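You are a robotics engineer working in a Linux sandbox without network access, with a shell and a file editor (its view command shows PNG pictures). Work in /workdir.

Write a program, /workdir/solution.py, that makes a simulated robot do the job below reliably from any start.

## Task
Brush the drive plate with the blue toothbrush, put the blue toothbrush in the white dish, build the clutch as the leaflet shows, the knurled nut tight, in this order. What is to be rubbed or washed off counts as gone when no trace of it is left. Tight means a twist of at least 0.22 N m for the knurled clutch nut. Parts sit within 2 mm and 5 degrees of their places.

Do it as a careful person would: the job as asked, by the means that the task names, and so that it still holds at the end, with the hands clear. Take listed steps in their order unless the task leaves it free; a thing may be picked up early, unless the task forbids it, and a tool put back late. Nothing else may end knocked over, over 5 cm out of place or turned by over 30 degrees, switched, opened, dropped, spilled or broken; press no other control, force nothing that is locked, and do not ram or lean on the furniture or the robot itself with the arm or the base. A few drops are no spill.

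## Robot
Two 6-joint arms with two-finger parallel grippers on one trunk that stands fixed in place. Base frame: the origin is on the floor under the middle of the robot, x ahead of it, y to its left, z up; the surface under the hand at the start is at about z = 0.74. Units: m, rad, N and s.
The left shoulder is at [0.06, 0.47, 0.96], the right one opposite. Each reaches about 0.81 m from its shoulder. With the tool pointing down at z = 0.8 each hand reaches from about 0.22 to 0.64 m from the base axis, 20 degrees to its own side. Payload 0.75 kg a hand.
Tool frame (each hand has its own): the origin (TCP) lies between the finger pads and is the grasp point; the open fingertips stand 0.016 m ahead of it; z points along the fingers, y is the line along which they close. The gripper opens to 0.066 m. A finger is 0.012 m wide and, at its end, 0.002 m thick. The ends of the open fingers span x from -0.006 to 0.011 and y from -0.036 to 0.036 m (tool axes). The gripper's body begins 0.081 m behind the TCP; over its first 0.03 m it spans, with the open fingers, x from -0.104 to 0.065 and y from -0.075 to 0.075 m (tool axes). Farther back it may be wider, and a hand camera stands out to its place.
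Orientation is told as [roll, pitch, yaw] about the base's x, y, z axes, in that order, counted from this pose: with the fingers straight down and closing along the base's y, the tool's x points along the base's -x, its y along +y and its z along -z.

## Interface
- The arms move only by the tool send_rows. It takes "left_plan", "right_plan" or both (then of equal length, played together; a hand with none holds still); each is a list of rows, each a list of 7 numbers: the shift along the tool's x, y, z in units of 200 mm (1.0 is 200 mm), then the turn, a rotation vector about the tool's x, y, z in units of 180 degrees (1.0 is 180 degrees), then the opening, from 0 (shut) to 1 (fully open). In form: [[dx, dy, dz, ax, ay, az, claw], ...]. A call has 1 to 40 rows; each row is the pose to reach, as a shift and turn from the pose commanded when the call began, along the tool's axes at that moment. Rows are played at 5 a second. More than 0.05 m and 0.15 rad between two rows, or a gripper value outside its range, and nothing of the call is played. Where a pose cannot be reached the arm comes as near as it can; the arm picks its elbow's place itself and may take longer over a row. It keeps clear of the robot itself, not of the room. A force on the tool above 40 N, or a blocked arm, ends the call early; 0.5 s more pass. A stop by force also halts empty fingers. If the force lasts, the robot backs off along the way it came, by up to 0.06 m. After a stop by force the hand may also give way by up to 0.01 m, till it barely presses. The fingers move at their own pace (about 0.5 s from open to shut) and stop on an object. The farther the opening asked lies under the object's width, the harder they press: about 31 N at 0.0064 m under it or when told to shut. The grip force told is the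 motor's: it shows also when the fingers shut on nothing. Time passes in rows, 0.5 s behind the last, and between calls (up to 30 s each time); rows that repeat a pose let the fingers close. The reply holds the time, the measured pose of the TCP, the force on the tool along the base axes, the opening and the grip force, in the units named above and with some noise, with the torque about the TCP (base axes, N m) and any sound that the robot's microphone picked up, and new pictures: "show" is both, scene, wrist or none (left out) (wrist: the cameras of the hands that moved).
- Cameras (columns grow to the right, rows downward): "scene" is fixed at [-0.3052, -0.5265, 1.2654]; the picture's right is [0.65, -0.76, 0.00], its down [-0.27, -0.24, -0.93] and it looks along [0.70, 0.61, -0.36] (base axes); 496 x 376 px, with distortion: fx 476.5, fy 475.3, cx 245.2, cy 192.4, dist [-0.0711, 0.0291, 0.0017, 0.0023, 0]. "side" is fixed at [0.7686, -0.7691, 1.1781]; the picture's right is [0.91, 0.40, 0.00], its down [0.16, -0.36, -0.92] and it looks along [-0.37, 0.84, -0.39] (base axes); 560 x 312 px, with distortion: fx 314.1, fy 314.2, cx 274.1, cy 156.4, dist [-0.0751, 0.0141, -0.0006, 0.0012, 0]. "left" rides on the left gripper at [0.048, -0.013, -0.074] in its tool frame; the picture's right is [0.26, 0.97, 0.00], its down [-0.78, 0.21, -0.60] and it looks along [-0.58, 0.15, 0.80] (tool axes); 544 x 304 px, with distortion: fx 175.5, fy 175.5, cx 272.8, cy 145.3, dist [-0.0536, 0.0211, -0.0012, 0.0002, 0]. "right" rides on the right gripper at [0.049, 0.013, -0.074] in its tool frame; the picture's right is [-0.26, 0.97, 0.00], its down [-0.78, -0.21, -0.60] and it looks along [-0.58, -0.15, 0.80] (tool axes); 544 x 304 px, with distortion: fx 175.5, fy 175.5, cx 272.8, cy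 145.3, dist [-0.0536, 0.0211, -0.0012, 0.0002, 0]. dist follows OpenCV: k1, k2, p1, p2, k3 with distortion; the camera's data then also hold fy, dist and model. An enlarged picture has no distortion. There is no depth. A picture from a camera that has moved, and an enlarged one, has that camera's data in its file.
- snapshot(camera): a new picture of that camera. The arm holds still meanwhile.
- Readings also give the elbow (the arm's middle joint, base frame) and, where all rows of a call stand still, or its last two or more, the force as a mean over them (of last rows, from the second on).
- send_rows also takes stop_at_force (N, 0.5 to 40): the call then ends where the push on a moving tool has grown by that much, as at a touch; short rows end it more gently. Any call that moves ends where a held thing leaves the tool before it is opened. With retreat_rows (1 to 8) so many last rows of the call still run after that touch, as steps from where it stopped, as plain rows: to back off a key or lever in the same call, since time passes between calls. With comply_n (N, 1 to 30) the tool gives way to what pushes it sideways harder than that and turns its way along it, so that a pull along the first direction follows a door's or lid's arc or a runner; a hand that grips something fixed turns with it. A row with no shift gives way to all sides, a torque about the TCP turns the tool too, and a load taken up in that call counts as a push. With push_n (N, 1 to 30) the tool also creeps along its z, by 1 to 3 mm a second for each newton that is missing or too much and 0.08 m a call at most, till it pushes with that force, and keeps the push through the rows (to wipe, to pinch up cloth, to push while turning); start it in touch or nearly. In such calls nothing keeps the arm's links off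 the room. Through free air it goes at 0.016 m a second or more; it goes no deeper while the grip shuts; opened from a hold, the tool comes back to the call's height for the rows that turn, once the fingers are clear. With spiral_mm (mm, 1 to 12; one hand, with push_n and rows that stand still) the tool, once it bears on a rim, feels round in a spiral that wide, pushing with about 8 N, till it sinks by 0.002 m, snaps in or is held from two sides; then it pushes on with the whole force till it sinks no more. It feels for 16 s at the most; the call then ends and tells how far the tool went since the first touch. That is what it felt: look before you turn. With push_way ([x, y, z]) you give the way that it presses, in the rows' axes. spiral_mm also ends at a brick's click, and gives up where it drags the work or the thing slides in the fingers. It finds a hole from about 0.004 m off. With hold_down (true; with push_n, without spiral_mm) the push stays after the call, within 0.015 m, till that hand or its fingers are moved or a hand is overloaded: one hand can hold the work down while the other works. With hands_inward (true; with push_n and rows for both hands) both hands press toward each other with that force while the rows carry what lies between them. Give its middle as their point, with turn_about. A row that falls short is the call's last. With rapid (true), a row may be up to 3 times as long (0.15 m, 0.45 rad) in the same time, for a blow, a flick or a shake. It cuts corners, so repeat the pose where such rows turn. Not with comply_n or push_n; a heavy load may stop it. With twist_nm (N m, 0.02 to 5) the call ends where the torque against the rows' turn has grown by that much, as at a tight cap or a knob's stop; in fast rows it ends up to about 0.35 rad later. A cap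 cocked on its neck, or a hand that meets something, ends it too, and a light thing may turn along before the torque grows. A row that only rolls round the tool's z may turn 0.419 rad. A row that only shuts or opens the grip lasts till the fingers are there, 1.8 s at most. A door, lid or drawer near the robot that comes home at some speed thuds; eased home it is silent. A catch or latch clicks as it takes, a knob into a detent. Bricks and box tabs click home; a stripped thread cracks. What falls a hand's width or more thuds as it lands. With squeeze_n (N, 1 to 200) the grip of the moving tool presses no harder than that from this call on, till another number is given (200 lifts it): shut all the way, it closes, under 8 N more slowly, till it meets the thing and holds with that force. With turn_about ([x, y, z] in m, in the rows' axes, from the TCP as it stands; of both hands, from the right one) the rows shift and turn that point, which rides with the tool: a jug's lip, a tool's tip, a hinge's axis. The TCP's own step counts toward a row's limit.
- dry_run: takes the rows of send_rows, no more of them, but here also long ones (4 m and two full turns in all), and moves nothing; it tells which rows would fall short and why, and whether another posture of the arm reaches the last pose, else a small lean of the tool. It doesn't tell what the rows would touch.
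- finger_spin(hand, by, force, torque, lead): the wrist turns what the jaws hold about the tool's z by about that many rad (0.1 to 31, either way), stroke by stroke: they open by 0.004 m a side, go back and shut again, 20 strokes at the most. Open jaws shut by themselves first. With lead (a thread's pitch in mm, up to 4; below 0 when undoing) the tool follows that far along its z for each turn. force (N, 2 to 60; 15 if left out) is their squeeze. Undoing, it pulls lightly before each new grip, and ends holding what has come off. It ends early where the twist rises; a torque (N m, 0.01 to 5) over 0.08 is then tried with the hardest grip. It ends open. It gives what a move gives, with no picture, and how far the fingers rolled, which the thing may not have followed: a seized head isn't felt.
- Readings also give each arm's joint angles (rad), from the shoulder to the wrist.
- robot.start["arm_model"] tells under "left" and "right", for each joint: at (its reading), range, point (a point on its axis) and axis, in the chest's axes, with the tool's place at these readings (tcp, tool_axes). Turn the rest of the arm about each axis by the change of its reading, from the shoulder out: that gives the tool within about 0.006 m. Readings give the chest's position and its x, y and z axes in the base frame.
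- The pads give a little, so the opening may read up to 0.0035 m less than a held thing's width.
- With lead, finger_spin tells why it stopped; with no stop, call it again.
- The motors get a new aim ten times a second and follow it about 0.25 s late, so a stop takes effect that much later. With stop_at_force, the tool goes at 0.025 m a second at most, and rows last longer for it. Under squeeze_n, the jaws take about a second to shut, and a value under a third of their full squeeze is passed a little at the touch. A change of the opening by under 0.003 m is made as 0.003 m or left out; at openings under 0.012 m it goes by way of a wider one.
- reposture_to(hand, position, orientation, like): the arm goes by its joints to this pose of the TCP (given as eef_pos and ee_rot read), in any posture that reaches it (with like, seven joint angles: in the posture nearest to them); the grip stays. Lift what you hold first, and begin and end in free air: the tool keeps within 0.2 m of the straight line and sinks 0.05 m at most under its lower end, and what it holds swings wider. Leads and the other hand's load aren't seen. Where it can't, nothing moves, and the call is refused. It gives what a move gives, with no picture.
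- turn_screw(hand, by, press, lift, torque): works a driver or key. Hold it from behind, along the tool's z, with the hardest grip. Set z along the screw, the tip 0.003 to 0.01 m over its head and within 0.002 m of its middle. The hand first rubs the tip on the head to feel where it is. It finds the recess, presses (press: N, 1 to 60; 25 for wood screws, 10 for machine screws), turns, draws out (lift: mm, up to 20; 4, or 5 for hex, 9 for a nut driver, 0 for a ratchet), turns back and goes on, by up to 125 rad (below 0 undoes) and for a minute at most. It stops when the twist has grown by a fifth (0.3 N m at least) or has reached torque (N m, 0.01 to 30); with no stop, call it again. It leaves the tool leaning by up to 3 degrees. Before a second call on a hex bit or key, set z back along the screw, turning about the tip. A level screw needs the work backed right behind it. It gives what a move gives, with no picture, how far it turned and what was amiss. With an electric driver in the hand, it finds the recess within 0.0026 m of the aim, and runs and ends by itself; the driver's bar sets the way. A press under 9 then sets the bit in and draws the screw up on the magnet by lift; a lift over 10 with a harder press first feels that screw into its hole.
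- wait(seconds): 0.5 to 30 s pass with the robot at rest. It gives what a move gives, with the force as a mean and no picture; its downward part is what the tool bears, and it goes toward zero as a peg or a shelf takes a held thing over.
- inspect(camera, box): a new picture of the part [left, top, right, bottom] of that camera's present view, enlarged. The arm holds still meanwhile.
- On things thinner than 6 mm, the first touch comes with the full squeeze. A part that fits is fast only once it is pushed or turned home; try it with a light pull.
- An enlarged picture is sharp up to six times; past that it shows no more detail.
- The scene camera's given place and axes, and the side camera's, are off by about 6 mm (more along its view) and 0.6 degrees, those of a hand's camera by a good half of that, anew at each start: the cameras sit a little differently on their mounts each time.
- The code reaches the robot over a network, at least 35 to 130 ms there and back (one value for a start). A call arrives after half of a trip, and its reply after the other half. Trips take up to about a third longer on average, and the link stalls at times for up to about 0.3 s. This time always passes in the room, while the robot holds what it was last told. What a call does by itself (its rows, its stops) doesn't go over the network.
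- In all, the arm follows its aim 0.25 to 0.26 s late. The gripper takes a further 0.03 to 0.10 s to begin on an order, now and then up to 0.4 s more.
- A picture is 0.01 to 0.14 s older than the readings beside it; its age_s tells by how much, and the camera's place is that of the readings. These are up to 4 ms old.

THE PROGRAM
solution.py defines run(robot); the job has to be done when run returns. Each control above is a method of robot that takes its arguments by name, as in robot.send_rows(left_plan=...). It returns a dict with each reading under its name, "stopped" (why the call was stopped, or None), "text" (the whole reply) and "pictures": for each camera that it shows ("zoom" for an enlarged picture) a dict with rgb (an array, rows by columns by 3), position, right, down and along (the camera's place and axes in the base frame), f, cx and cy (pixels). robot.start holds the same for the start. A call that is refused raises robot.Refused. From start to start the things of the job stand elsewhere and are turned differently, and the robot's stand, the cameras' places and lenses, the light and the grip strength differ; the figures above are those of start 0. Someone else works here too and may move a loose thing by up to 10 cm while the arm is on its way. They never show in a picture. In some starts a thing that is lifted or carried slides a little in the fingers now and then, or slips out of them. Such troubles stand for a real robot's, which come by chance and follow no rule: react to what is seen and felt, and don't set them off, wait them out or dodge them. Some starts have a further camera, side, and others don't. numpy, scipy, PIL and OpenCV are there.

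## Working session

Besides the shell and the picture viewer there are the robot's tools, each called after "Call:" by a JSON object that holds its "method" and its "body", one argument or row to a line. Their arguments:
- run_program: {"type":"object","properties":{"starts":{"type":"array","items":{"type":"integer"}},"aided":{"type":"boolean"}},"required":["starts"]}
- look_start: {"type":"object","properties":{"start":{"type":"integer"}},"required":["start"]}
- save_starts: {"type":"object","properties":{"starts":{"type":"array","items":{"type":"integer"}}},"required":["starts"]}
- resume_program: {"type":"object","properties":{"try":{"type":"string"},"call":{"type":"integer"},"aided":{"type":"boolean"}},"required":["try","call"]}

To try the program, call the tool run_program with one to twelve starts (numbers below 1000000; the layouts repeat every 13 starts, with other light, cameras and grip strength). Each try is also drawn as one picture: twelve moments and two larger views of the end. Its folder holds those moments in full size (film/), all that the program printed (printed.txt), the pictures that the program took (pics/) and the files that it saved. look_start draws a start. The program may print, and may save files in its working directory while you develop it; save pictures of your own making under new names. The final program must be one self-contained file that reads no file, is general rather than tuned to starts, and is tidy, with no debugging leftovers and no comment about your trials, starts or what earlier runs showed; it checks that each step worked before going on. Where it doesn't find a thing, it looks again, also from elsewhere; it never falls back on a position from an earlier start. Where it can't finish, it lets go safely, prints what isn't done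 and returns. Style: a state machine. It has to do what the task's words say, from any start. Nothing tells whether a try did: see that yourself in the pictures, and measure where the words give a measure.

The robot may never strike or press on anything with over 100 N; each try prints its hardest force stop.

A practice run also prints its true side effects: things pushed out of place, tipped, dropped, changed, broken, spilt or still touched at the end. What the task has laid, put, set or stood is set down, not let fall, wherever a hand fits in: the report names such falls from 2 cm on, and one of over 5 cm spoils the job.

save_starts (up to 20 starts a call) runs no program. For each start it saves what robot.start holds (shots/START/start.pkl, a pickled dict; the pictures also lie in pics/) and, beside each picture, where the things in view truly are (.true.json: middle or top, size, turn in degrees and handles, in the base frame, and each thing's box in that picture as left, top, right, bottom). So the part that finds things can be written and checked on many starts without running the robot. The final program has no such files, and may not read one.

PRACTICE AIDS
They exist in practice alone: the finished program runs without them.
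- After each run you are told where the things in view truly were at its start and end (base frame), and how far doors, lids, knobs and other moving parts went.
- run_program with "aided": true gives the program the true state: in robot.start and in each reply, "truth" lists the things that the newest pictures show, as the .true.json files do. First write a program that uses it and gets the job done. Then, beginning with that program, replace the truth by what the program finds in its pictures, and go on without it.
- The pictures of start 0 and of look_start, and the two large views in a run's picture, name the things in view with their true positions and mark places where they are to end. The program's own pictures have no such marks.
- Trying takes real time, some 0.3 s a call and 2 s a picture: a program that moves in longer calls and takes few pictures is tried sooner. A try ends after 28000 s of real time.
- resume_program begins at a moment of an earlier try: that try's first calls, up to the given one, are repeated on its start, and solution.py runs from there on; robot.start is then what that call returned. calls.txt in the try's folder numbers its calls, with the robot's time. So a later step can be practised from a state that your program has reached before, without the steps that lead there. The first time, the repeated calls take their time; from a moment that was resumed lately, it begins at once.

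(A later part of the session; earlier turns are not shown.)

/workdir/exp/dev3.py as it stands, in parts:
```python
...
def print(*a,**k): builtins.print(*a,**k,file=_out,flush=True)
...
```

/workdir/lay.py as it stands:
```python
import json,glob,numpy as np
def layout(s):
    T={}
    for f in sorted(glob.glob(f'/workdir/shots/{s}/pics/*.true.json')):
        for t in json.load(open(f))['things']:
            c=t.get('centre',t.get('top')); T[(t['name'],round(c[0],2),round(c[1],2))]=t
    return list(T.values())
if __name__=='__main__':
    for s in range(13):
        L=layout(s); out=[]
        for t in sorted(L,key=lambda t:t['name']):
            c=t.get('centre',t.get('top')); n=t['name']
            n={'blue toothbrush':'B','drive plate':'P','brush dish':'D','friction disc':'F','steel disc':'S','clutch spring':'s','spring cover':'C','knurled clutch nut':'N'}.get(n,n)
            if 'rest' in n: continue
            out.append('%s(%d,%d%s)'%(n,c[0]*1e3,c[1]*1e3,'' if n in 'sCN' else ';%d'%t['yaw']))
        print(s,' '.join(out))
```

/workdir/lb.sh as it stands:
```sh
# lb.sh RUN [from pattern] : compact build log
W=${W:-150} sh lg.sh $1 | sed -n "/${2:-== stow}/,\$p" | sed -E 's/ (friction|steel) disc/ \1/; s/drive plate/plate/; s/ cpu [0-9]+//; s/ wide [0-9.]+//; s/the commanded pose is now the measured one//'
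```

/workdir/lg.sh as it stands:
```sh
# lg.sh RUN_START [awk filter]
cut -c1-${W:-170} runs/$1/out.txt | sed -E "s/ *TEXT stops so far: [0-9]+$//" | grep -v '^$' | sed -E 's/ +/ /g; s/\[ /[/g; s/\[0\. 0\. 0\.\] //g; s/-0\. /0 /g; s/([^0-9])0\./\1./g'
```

```bash
cd /workdir && sh lb.sh 026_start29 | head -150; grep -n "stock" runs/026_start29/out.txt
```

```text
== stow t=669 
 56 sight dish .98 59 [-2.1 -4.2 -.5 0 0 1.9] T(545,-323,4) d[1 -1 6] y-106/-16 tNone
 place t19 h -22 s.510
 57 hold toothbrush .96 43 [-.9 . 1.3 -.2 1.4 0 ] w11.1 T(547,-321,35) d[-2 0 0] y-8/-8 t179
 set [1.1 1.4 1.6] [-4.6 -1.9 4.4] w11.1
 58 sight toothbrush .98 131 [-.4 -.8 3.8 .9 -2.5 -.1] T(549,-322,8) d[-4 -1 5] y-8/-8 t176
 59 sight dish 1.00 112 [.1 -.4 .2 0 0 -.1] T(545,-323,4) d[1 -1 6] y-106/-16 tNone
== clear_jig t=692 
== shift t=692 
 shiftplan left spring c inf False
 shiftplan right spring c inf False
Trouble: the spring is out of reach.
== recover t=692 
== clear_jig t=695 
== shift t=695 
 shiftplan left spring c inf False
 shiftplan right spring c inf False
Trouble: the spring is out of reach.
== recover t=695 
== clear_jig t=698 
== shift t=698 
 shiftplan left spring c inf False
 shiftplan right spring c inf False
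Trouble: the spring is out of reach.
== recover t=698 
== clear_jig t=698 
== shift t=698 
 shiftplan left spring c inf False
 shiftplan right spring c inf False
Trouble: the spring is out of reach.
== recover t=698 
== clear_jig t=698 
== take_part t=698 friction
 60 sight friction .97 255 [-1.2 -1.1 .3 0 .1 2.6] T(682,483,16) d[-1 1 0] y-88/3 t0
 61 sight disc rest .67 58 [-1.8 .2 -.2 . . .8] 
 cost .2 grip left t18 h 5 s.562 w24 
 62 sight friction .98 196 [-.1 .1 .2 .1 -.1 .1] T(682,483,16) d[-1 1 0] y-88/3 t0
 take [-1. .7 -1. ] [-3. .2 2.2] w35.1
 take [-1. 1.5 -.8] [-4.1 .5 2.2] w35.1
 take [-.6 -.2 -.2] [-2.6 .6 1.7] w35.1
 closed [0 0 -.] [-5. .3 .2] w23.4
 63 hold friction .95 159 [.4 -.5 .1 .2 -.1 -.6] w23.4 T(679,482,38) d[-1 1 0] y-88/2 t1
== fit_part t=742 friction
 place t18 h -6 s.552
 64 hold friction .95 159 [-.3 -.1 0 -.1 .1 . ] w23.4 T(572,121,115) d[1 0 0] y-135/-45 t1
 65 hold friction .95 159 [-.3 -.6 . 0 0 0 ] w23.4 T(570,120,64) d[0 0 -1] y-135/-45 t5
 66 sight jig .81 95 [-.3 -.2 .6 -.3 -.1 -.3] 
 disc [-.06 -2.1 3.35] yaw -.4 dip 5.0 [-1. 1. 3.9]
 disc [.21 -.54 2.38] yaw -.3 dip 5.0 [1.2 -1. 1.4]
 disc [.24 .27 1.71] yaw -.1 dip 5.0 [.2 .6 1.6]
 disc [.04 .12 1.95] yaw -.2 dip 5.0 [-.4 -.9 1.7]
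 disc [.85 .83 1.25] yaw -.1 dip 5.0 [. -.5 2. ]
 disc [.03 1.71 1.34] yaw -.1 dip 5.0 [-3.2 1.9 2.1]
 disc [-.16 -1.89 3.03] yaw -.6 dip 5.0 [. -.9 2.5]
 disc [-.83 -.63 .93] yaw -.6 dip 5.0 [.3 -1.1 1.4]
== check_seat t=787 
 67 sight friction .95 172 [.6 .8 -.1 . -.1 -.1] T(570,120,48) d[1 1 0] y-135/-45 t0
== take_part t=787 steel
 68 sight steel .95 299 [-.4 -1.7 -.4 .2 -.2 -5.9] T(649,-62,15) d[2 -1 0] y-66/-6 t0
 69 sight disc rest .62 56 [1.8 .5 0 . 0 6.1] 
== shift t=813 
 shiftplan left steel c inf False
 shiftplan right steel c 3.7 ('(383,-45) lean 4', 't38 h 69 s.528')
 70 sight plate .88 297 [-.5 -.2 -.2 -.1 -.1 -.1] T(476,-58,17) d[1 0 0] y23/23 t0
 71 sight steel .97 305 [.3 . -.2 .2 -.2 . ] T(649,-62,15) d[2 -1 0] y-66/-6 t0
 shiftplan right steel c 3.6 ('(383,-45) lean 4', 't38 h 69 s.528')
 grip right t40 h -7 s.582 w23 
 72 sight steel .88 207 [-.2 .1 -.1 . -.1 -.1] T(649,-62,15) d[1 -1 0] y-66/-6 t0
 take [.5 .4 -1.5] [-7.9 -5. 3.2] w33.9
 take [.1 -.7 1.1] [-8.2 -5.2 3.1] w33.9
 take [1.2 -.3 1.7] [-5.4 -4.3 2.1] w33.9
 take [-.3 1.5 1.9] [-3.9 -3.1 1.8] w33.9
 take [-.2 0 -2.4] [-6.9 -5.4 3.3] w33.9
 closed [. -.8 -2.1] [.3 -.3 -.8] w22.2
 73 hold steel .88 167 [.1 -.6 .1 .2 -.1 -.2] w22.2 T(647,-64,45) d[1 -2 0] y-66/-6 t1
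 74 hold steel .90 173 [.3 -1.2 -.6 -.1 -.1 -.3] w22.2 T(384,-49,25) d[2 1 0] y30/90 t5
 set [-1. .6 1.8] [-4.5 -3.8 1.5] w22.2
== take_part t=891 steel
 75 sight steel .90 268 [-.2 -1.5 -.6 -.6 .2 .7] T(382,-45,5) d[2 0 -1] y31/91 t5
 cost .6 grip left t21 h -5 s.537 w23 
 76 sight steel .93 189 [.2 .4 . -.2 -.1 . ] T(382,-45,5) d[1 0 -1] y31/91 t5
 take [.7 -1. 1.5] [-1.4 1.2 1.9] w33.9
 take [.1 1.2 .6] [-1.2 3.1 1.9] w33.9
 closed [.9 -.3 2.6] [-2.9 4.4 1.2] w22.2
 77 hold steel .86 155 [-2. -.3 2.1 . .3 .2] w22.2 T(379,-43,25) d[1 0 -1] y31/91 t4
== fit_part t=941 steel
 place t18 h 32 s.548
 78 hold steel .96 174 [-.3 0 .4 . 0 0 ] w22.2 T(567,118,108) d[2 1 0] y90/150 t1
 79 hold steel .81 147 [. .2 .2 0 . -.2] w22.2 T(568,119,64) d[1 1 0] y89/150 t4
 80 sight jig .89 73 [.5 .2 .7 -.2 . .8] 
 disc [1.25 1.74 1.84] yaw .3 dip 4.3 [-1. 1.8 3.4]
 disc [1.14 1.81 1.71] yaw .5 dip 4.3 [-1.8 2.1 3.8]
 disc [1.98 1.74 1.9 ] yaw .5 dip 4.3 [-1.6 1.5 5.8]
 disc [1.71 1.84 1.69] yaw .8 dip 4.3 [. 1.6 4.6]
 disc [-.1 2.22 1.73] yaw .2 dip 4.3 [-4.6 5. 8.5]
 disc [2.11 1.75 1.26] yaw .8 dip 4.3 [-.2 2.9 2.5]
 disc [.55 1.99 1.6 ] yaw .8 dip 4.3 [-1.5 2.7 5.5]
 disc [-.02 1.5 2.52] yaw .6 dip 4.3 [-5. 4.1 7.2]
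== check_seat t=988 
 81 sight steel .96 86 [-1.3 -.7 -1.3 .3 .2 .1] T(570,120,51) d[2 1 -1] y89/150 t0
== take_part t=988 friction
 82 sight friction .96 248 [-1.1 -1. -.2 -.2 .1 10.8] T(654,312,16) d[0 1 0] y-79/11 t0
 83 sight disc rest .68 66 [1.6 .4 .1 0 .1 -1.3] 
 cost .4 grip left t18 h 22 s.540 w24 
 84 sight friction .96 171 [-.1 .3 .3 .2 -.1 . ] T(654,312,16) d[0 1 0] y-79/11 t0
 take [.3 1.2 -.5] [-1.1 -.4 1.5] w35.1
 closed [.9 1.4 -.6] [.9 .4 4.2] w23.4
 85 hold friction .95 145 [1.4 -.1 -.3 -.1 -.4 1. ] w23.4 T(649,315,37) d[0 0 0] y-79/12 t1
== fit_part t=1011 friction
 place t18 h 30 s.546
 86 hold friction .95 143 [.2 -.1 -.1 -.2 .2 -.2] w23.4 T(571,121,115) d[1 1 -1] y-90/0 t0
 87 hold friction .93 140 [.2 -.4 .1 0 -.1 .1] w23.4 T(569,120,64) d[1 0 0] y-90/0 t3
 88 sight jig .86 75 [.3 -.2 0 -.1 -.1 .5] 
 disc [-.2 .61 .55] yaw .1 dip 3.2 [. -.7 2. ]
 disc [.14 .86 -.75] yaw .4 dip 3.2 [-1.1 .1 1.1]
 disc [-.25 -.85 .05] yaw .3 dip 3.2 [-.4 -.7 1.5]
 disc [.05 .33 -.63] yaw .1 dip 3.2 [1.3 -1.1 1.8]
== check_seat t=1048 
 89 sight friction .94 169 [-.3 .5 -.4 .6 -.2 1.3] T(569,121,53) d[1 0 0] y-89/2 t0
== take_part t=1048 plate
 90 sight plate .81 260 [. .9 -.1 .1 .1 .3] T(476,-58,17) d[1 1 0] y23/23 t0
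 cost inf== shift t=1053 
 shiftplan left plate c 1.8 ('(360,-10) lean 0', 't30 h -77 s.552')
 shiftplan right plate c .7 ('(420,-20) lean 0', 't10 h -51 s.556')
 91 sight plate .89 303 [-.1 -.8 .2 -.1 -.1 -.4] T(476,-58,17) d[1 0 0] y23/23 t0
 shiftplan right plate c .7 ('(420,-20) lean 0', 't10 h -51 s.556')
 grip right t10 h 38 s.561 w28 
 92 sight plate .83 247 [.3 0 .1 -.1 -.1 . ] T(476,-58,17) d[2 0 0] y23/23 t0
 take [-.6 -.7 -.9] [-.5 -.1 1.7] w45.9
 closed [-.6 -1. -1. ] [-4.7 -4.7 .9] w30.3
 93 hold plate .72 156 [.9 -.8 0 .3 -.4 .4] w30.3 T(476,-59,44) d[1 -1 1] y24/23 t0
 94 hold plate .73 157 [.2 .1 -.2 . . . ] w30.3 T(418,-19,35) d[2 -1 0] y-59/-60 t0
 set [-.6 -.9 .5] [-2.4 -3.5 2.4] w30.3
== take_part t=1146 plate
 95 sight plate .90 312 [. .5 -.1 0 .1 .7] T(418,-21,17) d[2 0 0] y-59/-59 t0
 cost .4 grip left t18 h 40 s.563 w28 
 96 sight plate .71 209 [0 .7 -.2 .1 . 0 ] T(418,-21,17) d[2 1 0] y-59/-59 t0
 take [.6 -1.8 2.8] [.5 -1.4 .5] w45.9
 take [-.2 .6 -1.2] [-1.2 3.3 2.2] w45.9
 closed [-.4 .4 -1.2] [2.5 -2.4 1.6] w28.2
 97 hold plate .70 150 [-.3 -.1 .4 .3 -.1 -.2] w28.2 T(415,-16,37) d[2 0 0] y-59/-59 t2
== fit_part t=1196 plate
 place t18 h -10 s.562
 98 hold plate .65 137 [.3 -.5 .1 -.2 -.1 0 ] w28.2 T(568,122,115) d[0 0 0] y-90/-90 t1
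 99 hold plate .62 135 [0 -.6 -.3 0 0 . ] w28.2 T(569,120,122) d[1 1 0] y-89/-89 t0
 100 sight jig .50 5 [3.9 .5 -.2 0 . .6] 
 peck [.5 -1.3 -1.8] [. .5 -1.2] w28.2
 peck [-1. 1.5 -6.7] [-.2 .2 . ] [-.2 .6 . ] [3.3 -1.9 -2. ] w28.2
 peck [.1 1. -2.6] [.9 -.1 -.3] w28.2
 peck [1.5 -.8 -1.1] [. -.2 . ] [0 -.5 . ] [.3 -.2 -.9] w28.2
9:  stock False jig(564,112) leafle(763,189) toothb(429,-197) disc r(682,474) fricti(682,474) disc r(652,303) fricti(652,303) disc r(640,-70) steel (640,-70) spring(409,108) drive (448,-79) knurle(393,319) spring(544,363) spring(541,226) spring(490,234) spring(598,454) spring(424,364) spring(646,391) spring(700,139)
21:  stock True jig(570,120) drive (455,-67) leafle(769,198) dish(549,-320) toothb(439,-188) disc r(655,313) fricti(655,313) disc r(682,484) fricti(682,484) disc r(651,-61) steel (651,-61) spring(415,114) knurle(396,325) spring(546,234) spring(495,241) spring(546,370) spring(427,370) spring(648,402) spring(598,463) spring(709,148)
```

```bash
cd /workdir && cat src/i_a_world.py; cat mock.py mockall.sh w1.py
```

```text
# ----------------------------------------------------------------------------- what lies where

class Thing:
    """Something on the table, where it was last seen."""

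    def __init__(self, kind, T, level=TABLE):
        self.kind, self.T = kind, T
        self.level = level          # the height that it lies flat on, if that is known
        self.spot = None            # its place in the calibration, for as long as it stays put
        self.rest = None            # what it lies on, if not on the table
        self.known = False          # it has been seen from close by
        self.moves = 0              # how often it has been moved to a handier place
        self.fitted = False

    @property
    def middle(self):
        return move(self.T, UP * self.kind.height / 2)

    @property
    def points(self):
        return move(self.T, self.kind.points)

    @property
    def lying(self):
        return tilt_of(self.T) > 45 * DEG

    @property
    def landmark(self):
        return self.kind in LANDMARKS and self.level is not None and not self.fitted

    def spread(self, doubt, turn):
        """The covariance, in its own frame, of its pose if it may be this far off along the table."""
        rise, tilt = (0, 0) if self.level is not None else (max(doubt / 2, 2 * MM), max(10 * doubt, 2 * DEG))
        back = carry(pose(axes=self.T[:3, :3].T))
        return back @ scatter([doubt, doubt, rise], [tilt, tilt, turn]) @ back.T

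    def postures(self, bearing):
        """The poses that cannot be told apart from afar, the usual one first."""
        if self.kind is BRUSH and not self.known:
            return [self.T, self.T @ flat(0, 0, 0, np.pi)]
        if self.kind is SPRING and not self.known:
            on_side = pose((-SPRING.height / 2, 0, SPRING.radius), rot([0, np.pi / 2, 0]))
            return [self.T] + [flat(*self.T[:3, 3], bearing + yaw) @ on_side
                               for yaw in np.arange(100, 270, 20) * DEG]
        return [self.T]


AWKWARD = 8                 # the cost of a pose that is taken only for want of a better one


class World:
    """The things that are known, and the room that they leave."""

    CARRY = 45 * MM             # nothing travels lower than this over the table

    def __init__(self):
        self.things = []
        self.ground = np.zeros((0, 2))      # points where things were found, so that there is table

    def all(self, kind):
        return [thing for thing in self.things if thing.kind is kind]

    def one(self, kind):
        return self.all(kind)[0]

    def add(self, thing):
        """Enter a thing, and its rest unless that is known already."""
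        if thing.rest:
            known = [rest for rest in self.all(thing.rest.kind) if length(rest.middle - thing.rest.middle) < 0.04]
            self.things += [] if known else [thing.rest]
            thing.rest = (known or [thing.rest])[0]
        self.things.append(thing)

    def vacancy(self, kind, place):
        """How believable it is, from 0 to 1, that one more such thing lies at a place."""
        belief = 1.0
        for thing in self.things:
            if thing.kind is LEAFLET:
                belief *= (place - thing.T[:2, 3]) @ unit(thing.T[:2, 0]) < 0
            elif thing.kind is kind:
                belief *= length(place - thing.middle[:2]) > kind.radius + 8 * MM
            elif thing.kind is not DISC_REST and within(thing.points, place):
                belief = min(belief, 0.5)
        return belief

    def clearance(self, points, ignore=()):
        """How far the nearest of the points is from the table, the robot's platform or any thing."""
        least = min(points[:, 2].min() - TABLE, np.max(points[:, ::2] - PLATFORM, 1).min())
        for thing in self.things:
            offset = points - thing.middle
            near = points[np.sum(offset ** 2, 1) < (thing.kind.radius + thing.kind.height + 0.03) ** 2]
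            if len(near) and thing not in ignore:
                least = min(least, thing.kind.shape.distance(move(inv(thing.T), near)).min())
        return least

    def lift(self, points):
        """How much higher the points have to be to pass over everything."""
        lift = max(0.0, TABLE + self.CARRY - points[:, 2].min())
        while lift < 0.2 and self.clearance(points + UP * lift) < 16 * MM:
            lift += 8 * MM
        return lift

    def crowding(self, T, width, ignore=()):
        """How tight a pose is for the hand; infinite if it does not fit."""
        fingers = self.clearance(move(T, finger_points(width)) + UP * 4 * MM, ignore)
        room = self.clearance(move(T, BODY)) if fingers > 0 else 0.0
        if room < 1 * MM:
            return np.inf
        return (2 * max(0, 1 - fingers / (4 * MM)) ** 2 + 2 * max(0, 1 - room / (20 * MM)) ** 2
                + AWKWARD * (room < 6 * MM))

    def free_spots(self, thing, shoulders, prop=None):
        """Places with room for a thing, the best for arms with these shoulders first.
        With a prop, they are those at which the thing overlaps its rim."""
        taken = np.vstack([other.points[:, :2] for other in self.things if other not in (thing, prop)])
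        outline = outline_of(self.ground)
        spots = np.mgrid[0.2:0.8:0.01, -0.6:0.7:0.01].reshape(2, -1).T
        if prop:
            spots = (prop.middle + polar(95 * MM, spokes(48)))[:, :2]
        spots = spots[[cv2.pointPolygonTest(outline, tuple(spot.tolist()), False) > 0 for spot in spots]]
        room = cKDTree(taken).query(spots)[0] - thing.kind.radius
        far = np.max([np.linalg.norm(spots - shoulder[:2], axis=1) for shoulder in shoulders], 0)
        cost = 4 * (1 - room / 0.035).clip(0) ** 2 + ((far - 0.5) / 0.1).clip(0) ** 2
        chosen = []
        for index in np.argsort(cost):
            if room[index] > 4 * MM and all(length(spots[index] - spot[:2]) > 0.025 for spot in chosen):
                chosen.append(np.r_[spots[index], TABLE])
            if len(chosen) == 6:
                break
        return chosen


def outline_of(points):
    return cv2.convexHull(points[:, :2].astype(np.float32))


def within(points, place):
    """Whether a place lies within the outline of some points, seen from above."""
    return cv2.pointPolygonTest(outline_of(points), tuple(place[:2].tolist()), False) > 0
"""kinematic stand-in (blank pictures, faked detection): python3 mock.py layout"""
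import sys,pickle,json,os,copy,numpy as np,cv2
from scipy.spatial.transform import Rotation as Ro
FD=np.diag([-1.,1,-1])
JIGS={0:(.52,.22),1:(.62,.07),2:(.47,.17),3:(.57,.12),4:(.47,.17),5:(.52,.22),6:(.47,.12),7:(.52,.12),8:(.52,.12),9:(.52,.12),10:(.47,.12),11:(.52,.17),12:(.52,.22)}
class Refused(Exception): pass
def frames():
    f=sys._getframe()
    while f: yield f; f=f.f_back
class Mock:
    Refused=Refused
    def __init__(s,lay):
        s.start=pickle.load(open(f'/workdir/shots/{lay}/start.pkl','rb')); th={}
        for c in s.start['pictures']:
            for t in json.load(open(f'/workdir/shots/{lay}/pics/000_{c}.true.json'))['things']: th[(t['name'],str(t.get('centre')))]=t
        s.truth=list(th.values()); s.r={k:v for k,v in s.start.items() if k!='pictures'}; s.T={}; s.M={}; s.calls=0; s.pics=0
        for h in('left','right'):
            T=np.eye(4); T[:3,3]=s.r[h+'_eef_pos']; T[:3,:3]=Ro.from_euler('xyz',s.r[h+'_ee_rot']).as_matrix()@FD; s.T[h]=T
            p=s.start['pictures'][h]; C=np.eye(4); C[:3,3]=p['position']; C[:3,:3]=np.c_[p['right'],p['down'],p['along']]; s.M[h]=np.linalg.inv(T)@C
    def reply(s,**k):
        for h,T in s.T.items(): s.r[h+'_eef_pos']=T[:3,3].copy(); s.r[h+'_ee_rot']=Ro.from_matrix(T[:3,:3]@FD).as_euler('xyz')
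        s.calls+=1; s.r['time']+=.15; s.r['text']=''; s.r['stopped']=None; return dict(s.r,**k)
    def send_rows(s,left_plan=None,right_plan=None,**o):
        for h,plan in(('left',left_plan),('right',right_plan)):
            if plan is None: continue
            assert 1<=len(plan)<=40; last=np.eye(4)
            for row in plan:
                D=np.eye(4); D[:3,3]=np.array(row[:3])*.2; D[:3,:3]=Ro.from_rotvec(np.array(row[3:6])*np.pi).as_matrix(); d=np.linalg.inv(last)@D; last=D
                rv=Ro.from_matrix(d[:3,:3]).as_rotvec(); a=np.linalg.norm(rv); t=np.linalg.norm(d[:3,3]); k=3 if o.get('rapid') else 1
                if t>.05*k or not 0<=row[6]<=1 or (a>.15*k and not(a<.419 and np.linalg.norm(rv[:2])<1e-3 and t<1e-3)): raise Refused('row %.3f %s'%(t,rv))
            s.T[h]=s.T[h]@last; s.r[h+'_width']=row[6]*.066 if row[6]>0 else s.closed(h); n=len(plan)
        s.r['time']+=.2*n+.5; r=s.reply()
        for f in frames():
            if f.f_code.co_name=='rub' and 'lag' in f.f_locals and f.f_locals['height']<0 and 'sides' in f.f_locals and f.f_locals['rubbed']<.55:
                a=-.007/.6; R=Ro.from_rotvec([0,0,a]).as_matrix(); c=np.array([.06,-.47,0]); r['right_eef_pos']=c+R@(r['right_eef_pos']-c); r['right_ee_rot']=Ro.from_matrix(R@s.T['right'][:3,:3]@FD).as_euler('xyz')
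            if f.f_code.co_name=='tighten' and 'twist_nm' in o and f.f_locals['self'].turned>37: r['text']='the torque grew; commanded pose is now'
        return r
    def closed(s,h):
        for f in frames():
            if f.f_code.co_name=='take' and 'grip' in f.f_locals: s.__dict__[h]=f.f_locals['grip'].width
        return s.__dict__[h]
    def wait(s,seconds): s.r['time']+=seconds; return s.reply()
    def pic(s,cam,box=None):
        p=dict(s.start['pictures'][cam]); s.pics+=1
        if cam in s.T:
            C=s.T[cam]@s.M[cam]; p.update(position=C[:3,3],right=C[:3,0],down=C[:3,1],along=C[:3,2],rgb=np.full_like(p['rgb'],90))
        if box is not None:
            z=p['rgb'].shape[1]/(box[2]-box[0]); p.update(f=p['f']*z,cx=(p['cx']-box[0])*z,cy=(p['cy']-box[1])*z)
        return p
    def snapshot(s,camera): return s.reply(pictures={camera:s.pic(camera)})
    def inspect(s,camera,box): return s.reply(pictures={'zoom':s.pic(camera,box)})
def fakes(G,m,lay):
    globals().update({k:v for k,v in G.items() if k not in('print','run','__name__')})
    def fake(view,shape,T,spread,others=()):
        f=Fit(T,.9,100,np.eye(6)*1e6); f.score=.5; return f
    class FakeChart:
        def __init__(s,*a): pass
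        def things(s,kind,world):
            out=[]
            if kind is JIG: out=[Thing(JIG,flat(*JIGS[lay],TABLE))]
            if kind is LEAFLET: out=[Thing(LEAFLET,flat(JIGS[lay][0]+.19,JIGS[lay][1],TABLE)@pose(axes=rot([0,.436,0])))]
            for t in m.truth:
                if t['name']==NAMES.get(kind):
                    c=t.get('centre',t.get('top')); z=TABLE+REST*(kind in DISCS); th=Thing(kind,flat(c[0],c[1],z,t['yaw']*DEG+(np.pi/2 if kind is DISH else 0)),z); out.append(th)
                    if kind in DISCS: th.rest=Thing(DISC_REST,flat(c[0],c[1],TABLE,t['yaw']*DEG))
            if kind is SPRING: out+=[Thing(SPRING,flat(.3+.05*k,.6,TABLE)) for k in range(7-len(out))]
            return [t for t in out if world.vacancy(kind,t.T[:2,3])>0]
    G['locate']=fake; G['Chart']=FakeChart; G['browning']=lambda v,T:np.zeros(16); G['refine']=lambda shape,T,*a,**k:fake(0,0,T,0); G['BaseHand'].learn_mount=lambda s,l:True; G['Hand'].keep=lambda *a,**k:None
    init=Arm.__init__
    def still(s,*a): init(s,*a); s.lag*=0
    Arm.__init__=still; Arm.learn=lambda s,t:None
if __name__=='__main__':
    lay=int(sys.argv[1]); src=open('/workdir/solution.py').read(); d=f'/tmp/mock/{lay}'; os.makedirs(d,exist_ok=True); os.chdir(d); G={}; exec(compile(src,'/workdir/solution.py','exec'),G)
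    m=Mock(lay); fakes(G,m,lay); G['run'](m); print(lay,'time %.0f'%m.r['time'],'calls',m.calls,'pics',m.pics,open('out.txt').read().strip().split('\n')[-1])
python3 mk.py exp/dev3.py
for l in ${@:-0 1 2 3 4 5 6 7 8 9 10 11 12}; do echo $l; done | xargs -P 2 -I{} sh -c 'timeout 500 python3 mock.py {} > /tmp/mock_{}.log 2>&1'
for l in ${@:-0 1 2 3 4 5 6 7 8 9 10 11 12}; do tail -n 1 /tmp/mock_$l.log; grep -E 'turns|Trouble|shiftplan.*lean|== (turn_pl|put_down)|grip.* w(19|20|23|24)' /tmp/mock/$l/out.txt | sed -E 's/ +/ /g; s/cost [0-9.]+//; s/ (grip|shiftplan)//; s/s0\././g' | uniq | tr '\n' ';' | cut -c1-560; grep -oE ' cost [0-9.inf]+' /tmp/mock/$l/out.txt | awk '{printf "%s ",$2}'; echo; done
"""worlds from the truth, for planner studies"""
from lib import *
import pickle,mock,sys,time
np.set_printoptions(precision=1,suppress=True,linewidth=190)
NAMES={FRICTION:'friction disc',STEEL:'steel disc',PLATE:'drive plate',COVER:'spring cover',NUT:'knurled clutch nut',SPRING:'clutch spring',BRUSH:'blue toothbrush',DISH:'brush dish'}
def job(lay):
    m=mock.Mock(lay); j=Job(m); w=j.world; J=mock.JIGS[lay]
    w.add(Thing(JIG,flat(*J,TABLE))); w.add(Thing(LEAFLET,flat(J[0]+.19,J[1],TABLE)@pose(axes=rot([0,.436,0]))))
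    for kind,n in NAMES.items():
        for t in m.truth:
            if t['name']==n:
                c=t.get('centre',t.get('top')); z=TABLE+REST*(kind in DISCS); th=Thing(kind,flat(c[0],c[1],z,t['yaw']*DEG+(np.pi/2 if kind is DISH else 0)),z)
                if kind in DISCS: th.rest=Thing(DISC_REST,flat(c[0],c[1],TABLE,t['yaw']*DEG))
                w.add(th)
    w.ground=np.vstack([t.points[:,:2] for t in w.things if t.kind is not LEAFLET])
    w.add(Thing(BRUSH_REST,w.one(BRUSH).T@UNDER_BRUSH)); return j
def draw(j,extra=()):
    im=np.full((420,520,3),255,np.uint8); P=lambda p:np.round(np.c_[(0.3-p[:,1])*650,(0.78-p[:,0])*650]).astype(np.int32)
    for t in j.world.things: cv2.polylines(im,[cv2.convexHull(P(t.points))],True,(0,0,0))
    cv2.polylines(im,[P(np.array([[.18,-.6],[.18,.6]]))],False,(0,0,255)); cv2.polylines(im,[cv2.convexHull(P(j.world.ground))],True,(200,200,200))
    for p in extra: cv2.polylines(im,[cv2.convexHull(P(p))],True,(255,0,0))
    return im
if __name__=='__main__':
  ims=[]
  for lay in range(13):
    j=job(lay); h=j.right; pl=j.world.one(PLATE); home=h.bearing(pl.middle)-yaw_of(pl.T); print(lay,'dist %.3f'%length((pl.middle-h.chain.shoulder)[:2]))
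    for g in grips_for(j.world.one(BRUSH))[::2]:
        t0=time.time(); R=[j.planner.stroke(h,pl,home+a,g.T) for a in spokes(8,np.pi/8)]; print('  ',round(tilt_of(g.T)/DEG),np.array([r[2] for r in R]),"%.1fs"%(time.time()-t0))
    ims.append(draw(j,[move(r[0]@inv(g.T),BRUSH.points) for r in R if r[0] is not None]))
  cv2.imwrite('v/a.png',np.vstack([np.hstack(ims[k:k+4]) for k in (0,4,8)]))
```

```bash
cd /workdir && cat src/f_hand.py src/b_kin.py; sed -n 1,195p src/d_parts.py
```

```text
# ----------------------------------------------------------------------------- the hand

OPENING = 66 * MM
TIP = np.array([3.2, 0.0, 16.0]) * MM       # middle of the fingertips' ends, in the tool frame


def finger_corners(width, side):
    """Corners of a finger's front part: four at the tip, then four farther back."""
    corners = np.array([[-1.8, -0.1, 16], [8.2, -0.1, 16], [8.2, 1.57, 16], [-1.8, 1.57, 16],
                        [-14.8, 3.5, -21.5], [15.7, 3.5, -21.5], [15.7, 18.7, -21.5],
                        [-14.8, 18.7, -21.5]]) * MM
    return (corners + [0, width / 2, 0]) * [1, side, 1]


def finger_points(width):
    """Points all over both fingers, those of the tips first."""
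    corners = np.array([finger_corners(width, side) for side in (1, -1)]).reshape(2, 2, 4, 3)
    corners = np.concatenate([corners, (corners + np.roll(corners, 1, 2)) / 2], 2)
    tip, back = corners[:, 0].reshape(-1, 3), corners[:, 1].reshape(-1, 3)
    return np.vstack([tip + t * (back - tip) for t in (0, 0.15, 0.3, 0.45, 0.6, 0.75, 0.9, 1.05, 1.2, 1.4, 1.7)])


def body_points():
    """Points on the front of the gripper's body and of its camera."""
    front = [(x, y, -81) for x in np.linspace(-104, 65, 10) for y in np.linspace(-75, 75, 9)]
    back = [(x, y, -111) for x in (-104, 65) for y in np.linspace(-75, 75, 9)]
    camera = [(x, y, z) for x, z in ((35, -78), (62, -60)) for y in np.linspace(-35, 35, 5)]
    return np.array(front + back + camera) * MM


BODY = body_points()


def leaning(heading, tilt):
    """The tool's axes when the fingers point down and, by the tilt, toward the heading."""
    return rot(UP * heading) @ rot([0, -tilt, 0]) @ FINGERS_DOWN


def finger_shape(width, mount):
    """The outline of both fingers as their camera sees it."""
    shape = Shape(2 * np.pi)
    for side in (1, -1):
        corners = finger_corners(width, side)
        seen = move(inv(mount), corners)
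        hull = cv2.convexHull((seen[:, :2] / seen[:, 2:]).astype(np.float32), returnPoints=False)
        for a, b in zip(hull.ravel(), np.roll(hull.ravel(), -1)):
            if min(a, b) < 4:
                shape.line(corners[a] / MM, corners[b] / MM, 8 if max(a, b) < 4 else 24, plain=0)
    return shape


def mask(view, points):
    """Strike the hull of some points out of a picture."""
    hull = cv2.convexHull(np.round(view.pixels(points[points[:, 2] > 4 * MM])).astype(np.int32))
    cv2.fillConvexPoly(view.free, hull, 0)


def mask_fingers(view, width, mount, margin=1.0 * MM):
    """Strike the fingers out of a picture from their camera."""
    for side in (1, -1):
        corners = finger_corners(width, side)
        back = corners[4:] + 0.9 * (corners[4:] - corners[:4]) + [0, side * 8 * MM, 0]
        mask(view, move(inv(mount), np.r_[corners, back]))
    size = 2 * int(margin * view.f / 0.1 + 1.5) + 1
    view.free = cv2.erode(view.free, cv2.getStructuringElement(cv2.MORPH_ELLIPSE, (size, size)))


# ----------------------------------------------------------------------------- kinematics

class Chain:
    """The joints of one arm, from the model that the robot gives of itself."""

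    JOINTS = [0, 1, 3, 4, 5, 6]

    def __init__(self, model, chest):
        at = np.array(model["at"])[self.JOINTS]
        self.limits = np.array(model["range"])[self.JOINTS]
        self.axes = unit(np.array(model["axis"])[self.JOINTS])
        self.points = np.array(model["point"])[self.JOINTS] + chest
        self.tool = pose(np.array(model["tcp"]) + chest,
                         Rotation.from_matrix(np.array(model["tool_axes"]).T).as_matrix())
        self.tool, self.points, self.axes = self.forward(-at)
        self.shoulder = self.points[1]
        self.upper = self.points[2] - self.shoulder
        self.fore = length(self.points[4] - self.points[2])
        self.hand = length(self.tool[:3, 3] - self.points[4])

    def forward(self, q):
        """The tool's pose, and a point on and the axis of each joint."""
        T, points, axes = np.eye(4), [], []
        for angle, point, axis in zip(q, self.points, self.axes):
            points.append(move(T, point))
            axes.append(T[:3, :3] @ axis)
            R = rot(axis * angle)
            T = T @ pose(point - R @ point, R)
        return T @ self.tool, np.array(points), np.array(axes)

    def stretch(self, T):
        """The wrist's distance from the shoulder."""
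        return length(T[:3, 3] - self.hand * T[:3, 2] - self.shoulder)

    def inverse(self, T):
        """The joint angles for a pose, with the elbow up and the wrist bent down."""
        w = T[:3, 3] - self.hand * T[:3, 2] - self.shoulder
        a, b, d = length(self.upper), self.fore, length(w)
        bend = np.arccos(np.clip((d * d - a * a - b * b) / (2 * a * b), -1, 1))
        lean = np.arctan2(self.upper[0], self.upper[2])
        aim = np.arctan2(np.hypot(w[0], w[1]), w[2])
        swing = np.arctan2(w[1], w[0])
        pitch = aim - np.arctan2(b * np.sin(bend), a + b * np.cos(bend)) - lean
        forearm = rot(UP * swing) @ rot([0, pitch + bend + lean, 0])
        M = forearm.T @ T[:3, :3] @ self.tool[:3, :3].T
        q = np.array([swing, pitch, bend + lean, np.arctan2(M[1, 2], M[0, 2]),
                      np.arccos(np.clip(M[2, 2], -1, 1)), np.arctan2(M[2, 1], -M[2, 0])])
        return q * np.sign(self.axes[np.arange(6), [2, 1, 1, 2, 1, 2]])


# ----------------------------------------------------------------------------- the parts

TABLE = 0.74
PLATFORM = (0.18, 0.835)        # the front and the top of the platform that the arms stand on
REST = 14 * MM                  # height of the wooden rests under the discs
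KEY = -np.pi / 2                # where the jig's key points
FACE = 6.15 * MM                # height of the drive plate's face
HOLES = polar(38.04, spokes(7, -4.0 * DEG)) * MM        # the spring holes, from the keyway on


def jig_shape():
    s, sides, notches = Shape(2 * np.pi), spokes(4), spokes(6, KEY)
    s.line((69.15, -65, 10.2), (69.15, 65, 10.2), 24, (-1, 0, 0), sides)
    s.line((69.15, -65, 0), (69.15, 65, 0), 24, (1, 0, 0), sides)
    for side in sides:
        s.ring(5.25, 14.9, 12, -1, polar(83.35, side + np.pi / 4))
    s.ring(51.3, 45.8, 120, -1)
    s.ring(51.3, 40.2, 120, 1)
    s.ring(29.55, 54.65, 90, -1, gaps=(6, KEY, 9.2))
    s.ring(29.55, 45.8, 90, 1, gaps=(6, KEY, 9.2))
    s.line((25.4, -3, 54.65), (25.4, 3, 54.65), 3, (-1, 0, 0), notches)
    for sign in (1, -1):
        s.line((25.9, 4.1 * sign, 53.65), (28.9, 4.1 * sign, 53.65), 2, (0, sign, 0), notches)
        s.line((29.25, 4.1 * sign, 46.8), (29.25, 4.1 * sign, 52.6), 3, (1, 0, 0), notches)
        s.line((1.6 * sign, -10, 55.6), (1.6 * sign, -10, 66), 4)
    s.ring(7.85, 54.65, 20, 1)
    s.ring(4.95, 102.5, 20)
    s.block((-70, -70, 0), (70, 70, 15))
    s.body(0, 23.2, 10, 40.2)
    s.body(0, 51.3, 40.2, 45.8)
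    s.body(0, 29.1, 45.8, 54.65)
    s.body(0, 7.85, 54.65, 88.5, 10)
    s.body(0, 5.85, 88.5, 102.5, 4)
    return s


def friction_shape():
    s, tabs = Shape(np.pi / 4), spokes(8)
    s.ring(49.45, 3.45, 128)
    s.ring(30.8, 3.45, 96)
    s.line((54.45, -5, 2.6), (54.45, 5, 2.6), 4, (-1, 0, 0), tabs)
    for sign in (1, -1):
        s.line((50.5, 5.95 * sign, 2.6), (54, 5.95 * sign, 2.6), 2, (0, -sign, 0), tabs)
    s.body(30.8, 49.45, 0, 3.45)
    return s


def steel_shape():
    s, teeth = Shape(np.pi / 3), spokes(6)
    s.ring(50, 2.05, 128)
    s.ring(50, 0.5, 128, 1)
    s.ring(30.35, 2.05, 96, gaps=(6, 0, 8.2))
    s.ring(30.35, 0.5, 96, -1, gaps=(6, 0, 8.2))
    s.line((26.65, -2.6, 2.05), (26.65, 2.6, 2.05), 3, turns=teeth)
    for sign in (1, -1):
        s.line((27.1, 3.1 * sign, 2.05), (29.6, 3.1 * sign, 2.05), 2, (0, -sign, 0), teeth)
    s.body(30.35, 50, 0.5, 2.05)
    return s


def plate_shape():
    s, tabs = Shape(2 * np.pi), spokes(8, 16.3 * DEG)
    s.ring(56.85, 6.15, 128, gaps=(8, tabs[0], 17), plain=1)
    s.line((61.2, -5.9, 6.95), (61.2, 5.9, 6.95), 4, (-1, 0, 0), tabs)
    s.line((55.2, -5.9, 6.95), (55.2, 5.9, 6.95), 4, turns=tabs, plain=1)
    for sign in (1, -1):
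        s.line((56.2, 6.9 * sign, 6.95), (60.7, 6.9 * sign, 6.95), 3, (0, -sign, 0), tabs)
    for hole in HOLES:
        s.ring(6.2, 6.15, 20, 0, hole / MM, plain=-1)
    s.ring(2.45, 6.15, 12, 0, polar(49.8, 176.3 * DEG), plain=-1)
    s.ring(9.8, 34.25, 30, gaps=(1, 0, 7), plain=-1)
    s.body(9.8, 14.2, 6.15, 34.25)
    s.body(9.8, 56.85, 3, 6.15)
    s.body(9.8, 19, 6.15, 8)
    return s


def cover_shape():
    s = Shape()
    s.ring(46.55, 3.0, 128, -1)
    s.ring(46.55, 0.85, 128, 1)
    s.ring(20.6, 12.8, 64)
    s.ring(20.6, 3.0, 64, 1)
    s.ring(14.2, 12.8, 48)
    s.body(14.2, 46.55, 0.85, 3.0)
    s.body(14.2, 20.6, 3.0, 12.8, 3)
    return s


def nut_shape():
    s = Shape()
    s.ring(17.5, 14.5, 80, weight=0.5)
    s.ring(17.5, 0.5, 80, 1, weight=0.5)
    s.ring(6.2, 14.5, 40)
    s.body(6.2, 17.5, 0.5, 14.5, 6)
    return s


def spring_shape():
    s = Shape()
    s.ring(5.72, 22.1, 40, -1)
    s.ring(5.72, 0.5, 40, 1)
    s.ring(3.85, 22.1, 30)
    s.body(3.85, 5.76, 0.5, 22.1, 12)
    return s


def brush_shape():
    """The brush as it lies on its rest: the head toward +x, the bristles down."""
    s = Shape(2 * np.pi)
    side = [(-95, 0), (-93.5, 4), (-88, 6.8), (-60, 6.7), (-20, 5.7), (-3, 5.8), (28, 3.1), (39, 3.1),
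            (51, 6.2), (84, 5.9), (92.5, 3.6), (95, 0)]
    for (a, u), (b, v) in zip(side, side[1:]):
        for sign in (1, -1):
            s.line((a, u * sign, 20 - 0.022 * a), (b, v * sign, 20 - 0.022 * b), 2 + int((b - a) / 3))
    s.block((-95, -7, 19), (-25, 7, 28))
    s.block((-25, -6, 16), (45, 6, 25))
    s.block((45, -6, 4.5), (89, 6, 20))
    s.block((89, -4, 14), (95, 4, 19))
    return s


def brush_rest_shape():
    s = Shape(np.pi)
    for x in (-42.5, 42.5):
        for sign in (1, -1):
            s.line((x + 4.8 * sign, -20, 16), (x + 4.8 * sign, 20, 16), 10)
            s.line((x - 4, 20 * sign, 16), (x + 4, 20 * sign, 16), 3)
    s.block((-48, -20, 0), (48, 20, 16))
    return s


def disc_rest_shape():
    s, both = Shape(np.pi), spokes(2)
    for y in (24, 32):
        s.line((-50, y, 14), (50, y, 14), 40, turns=both)
    s.line((50, 24, 14), (50, 32, 14), 4, turns=both)
    s.line((10, -22, 4), (10, 22, 4), 18, turns=both)
    s.block((-50, 24, 0), (50, 32, 14))
    s.block((-50, -32, 0), (50, -24, 14))
    s.block((-10, -24, 0), (10, 24, 4))
    return s


def dish_shape():
    s, both = Shape(np.pi), spokes(2)
    s.line((-108, 50, 19), (108, 50, 19), 60, turns=both)
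    s.line((120, -38, 19), (120, 38, 19), 24, turns=both)
    s.block((-120, -50, 0), (120, 50, 4))
    for sign in (1, -1):
        s.block((-120, 47.5 * sign - 2.5, 0), (120, 47.5 * sign + 2.5, 20))
        s.block((117.5 * sign - 2.5, -50, 0), (117.5 * sign + 2.5, 50, 20))
    return s


def leaflet_shape():
    """The board, from the middle of its lower edge."""
    s = Shape(2 * np.pi)
    s.block((0, -215, 0), (15, 215, 300))
    return s


def clutch_shape():
    """The room that the finished clutch takes up on the jig."""
    s = Shape()
    for radius, top in ((61, 60), (47, 81), (21, 91)):
        s.body(0, radius, 45, top)
    return s


class Kind:
    """A sort of thing: its shape, how many the job has, and the upright cylinder that holds it."""

    def __init__(self, name, shape, count=1):
        self.name, self.shape, self.count, self.points = name, shape, count, shape.hull()
        self.radius = np.linalg.norm(self.points[:, :2], axis=1).max()
        self.height = self.points[:, 2].max()


JIG = Kind("jig", jig_shape())
FRICTION = Kind("friction disc", friction_shape(), 2)
STEEL = Kind("steel disc", steel_shape())
PLATE = Kind("drive plate", plate_shape())
COVER = Kind("spring cover", cover_shape())
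NUT = Kind("knurled nut", nut_shape())
SPRING = Kind("spring", spring_shape(), 7)
BRUSH = Kind("toothbrush", brush_shape())
BRUSH_REST = Kind("brush rest", brush_rest_shape())
DISC_REST = Kind("disc rest", disc_rest_shape(), 3)
DISH = Kind("dish", dish_shape())
LEAFLET = Kind("leaflet", leaflet_shape())
CLUTCH = Kind("clutch", clutch_shape())
DISCS = (FRICTION, STEEL)
LANDMARKS = (JIG, PLATE, FRICTION, STEEL, COVER)        # large and sharp enough to calibrate on
```

```bash
cd /workdir && python3 lay.py 2>/dev/null | head -60; ls; ls tries 2>/dev/null | tail
```

```text
0 B(425,-91;-1) D(516,-233;-61) s(588,644) s(304,544) s(342,492) s(517,97) s(529,368) s(641,242) s(585,112) P(376,10;92) F(624,383;-93) F(500,594;-87) N(382,213) C(434,395) S(602,32;-97)
1 B(496,-244;8) D(587,-354;-98) s(639,319) s(520,155) s(475,53) s(593,-34) s(451,93) s(409,363) s(529,0) P(462,-95;88) F(712,212;-92) F(658,427;-95) N(453,307) C(546,243) S(697,-146;-104)
2 B(462,-114;-8) D(495,-280;-87) s(316,533) s(382,440) s(549,113) s(286,372) s(434,360) s(380,307) s(359,647) P(371,3;-89) F(539,347;-101) F(556,535;-97) N(275,129) C(283,278) S(545,-8;-91)
3 B(435,-189;-3) D(545,-323;-106) s(546,233) s(427,371) s(546,371) s(494,241) P(454,-68;21) F(654,312;-79) F(682,483;-88) N(396,325) C(414,114) S(649,-62;-66) white dish(545,-323;-106)
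4 B(382,-130;5) D(435,-240;-85) s(331,445) s(332,385) s(613,164) s(540,62) s(554,442) s(593,324) s(619,99) P(346,5;114) F(489,343;-109) F(534,527;-98) N(385,309) C(290,178) S(556,-21;-92)
5 B(417,-87;-8) D(537,-224;-115) s(381,570) s(600,334) s(372,252) s(411,519) s(504,331) s(290,295) P(409,53;54) F(576,418;-83) F(565,552;-89) N(648,228) C(433,418) S(601,53;-61)
6 B(465,-189;17) D(481,-346;-78) s(355,419) s(571,395) s(367,595) s(607,345) s(401,343) s(361,107) s(604,126) P(339,-5;-13) F(508,296;-107) F(528,487;-106) N(323,326) C(333,221) S(525,-71;-101)
7 B(438,-199;-2) D(439,-312;-78) s(662,230) s(533,373) s(373,439) s(435,417) s(684,355) s(352,500) s(403,455) P(358,-50;122) F(583,262;-92) F(551,500;-71) N(636,151) C(432,319) S(556,-103;-84)
8 B(433,-212;7) D(492,-329;-84) s(279,95) s(321,332) s(327,399) s(653,209) s(318,135) s(419,440) s(409,356) P(406,-75;175) F(620,299;-79) F(537,466;-94) N(365,55) C(389,225) S(608,-97;-103)
9 B(438,-185;0) D(441,-329;-64) s(287,149) s(437,302) s(502,306) s(446,219) s(286,216) s(441,344) s(639,152) P(402,-64;71) F(579,283;-90) F(637,430;-89) N(366,304) C(369,177) S(587,-100;-97)
10 B(355,-188;-2) D(404,-291;-87) s(573,460) s(359,258) s(284,461) s(406,237) s(268,529) s(622,508) s(435,215) P(337,-42;-31) F(549,277;-75) F(456,501;-68) N(317,316) C(307,122) S(571,-51;-111)
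11 B(413,-114;-2) D(495,-284;-112) s(463,261) s(323,357) s(484,411) s(564,420) s(492,331) s(487,530) s(475,295) P(414,16;-103) F(584,332;-92) F(594,521;-115) N(396,134) C(360,245) S(579,-46;-88)
12 B(398,-86;-1) D(539,-235;-116) s(396,456) s(376,626) s(422,535) s(375,559) s(355,503) s(485,507) s(489,346) P(358,19;87) F(573,418;-86) F(579,571;-80) N(622,220) C(368,292) S(546,20;-73)
a1.py
a2.py
a3.py
a4.py
a5.py
b1.py
b2.py
bak
base0.py
bundle.py
data.py
devshapes.py
e1.py
ed.py
exp
fit1.pkl
fit2.pkl
fit3.pkl
fit4.pkl
fit5.pkl
lay.py
lb.sh
lg.sh
lib.py
mk.py
mock.py
mockall.sh
mont.py
o1.py
o2.py
o3.py
o4.py
o5.py
o6.py
o7.py
o8.py
o9.py
old
ortho.py
out.txt
p1.py
p2.py
p3.py
pics
pl1.py
pred.pkl
q1.py
r1.py
r2.py
r3.py
r4.py
r5.py
runs
s1.py
s2.py
s3.py
s4.py
s5.py
shots
solution.py
src
start0
t1.py
t2.py
t3.py
t4.py
t5.py
t6.py
v
w1.py
w2.py
w3.py
```

```bash
cd /workdir && ls runs/026_start29 | grep -v '^d[0-9]' ; ls runs/026_start29/film 2>/dev/null; cat mont.py; ls shots/3/pics
```

```text
calls.txt
film
film.png
log.pkl
out.txt
pics
printed.txt
solution.py
00_0s.png
01_51s.png
02_93s.png
03_149s.png
04_227s.png
05_325s.png
06_405s.png
07_570s.png
08_787s.png
09_975s.png
10_1146s.png
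11_1287s.png
import sys,cv2,numpy as np,os
def mont(files,out,cols=3,scale=1.0):
    ims=[]
    for f in files:
        im=cv2.imread(f)
        if scale!=1: im=cv2.resize(im,None,fx=scale,fy=scale,interpolation=cv2.INTER_CUBIC if scale>1 else cv2.INTER_AREA)
        cv2.putText(im,os.path.basename(f)[:-4],(3,14),0,0.5,(0,255,255),1)
        ims.append(im)
    h=max(i.shape[0] for i in ims); w=max(i.shape[1] for i in ims)
    ims=[np.pad(i,((0,h-i.shape[0]),(0,w-i.shape[1]),(0,0))) for i in ims]
    while len(ims)%cols: ims.append(ims[0]*0)
    cv2.imwrite(out,np.vstack([np.hstack(ims[i:i+cols]) for i in range(0,len(ims),cols)]))
if __name__=='__main__':
    mont(sys.argv[3:],'/workdir/v/a.png',int(sys.argv[1]),float(sys.argv[2]))
000_left.json
000_left.png
000_left.true.json
000_right.json
000_right.png
000_right.true.json
000_scene.json
000_scene.png
000_scene.true.json
000_side.json
000_side.png
000_side.true.json
```

```bash
cd /workdir && python3 mont.py 2 1.0 runs/026_start29/film/08_787s.png runs/026_start29/film/09_975s.png runs/026_start29/film/10_1146s.png runs/026_start29/film/11_1287s.png; python3 -c "
import cv2; print(cv2.imread('v/a.png').shape)"
```

```text
(800, 1280, 3)
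```

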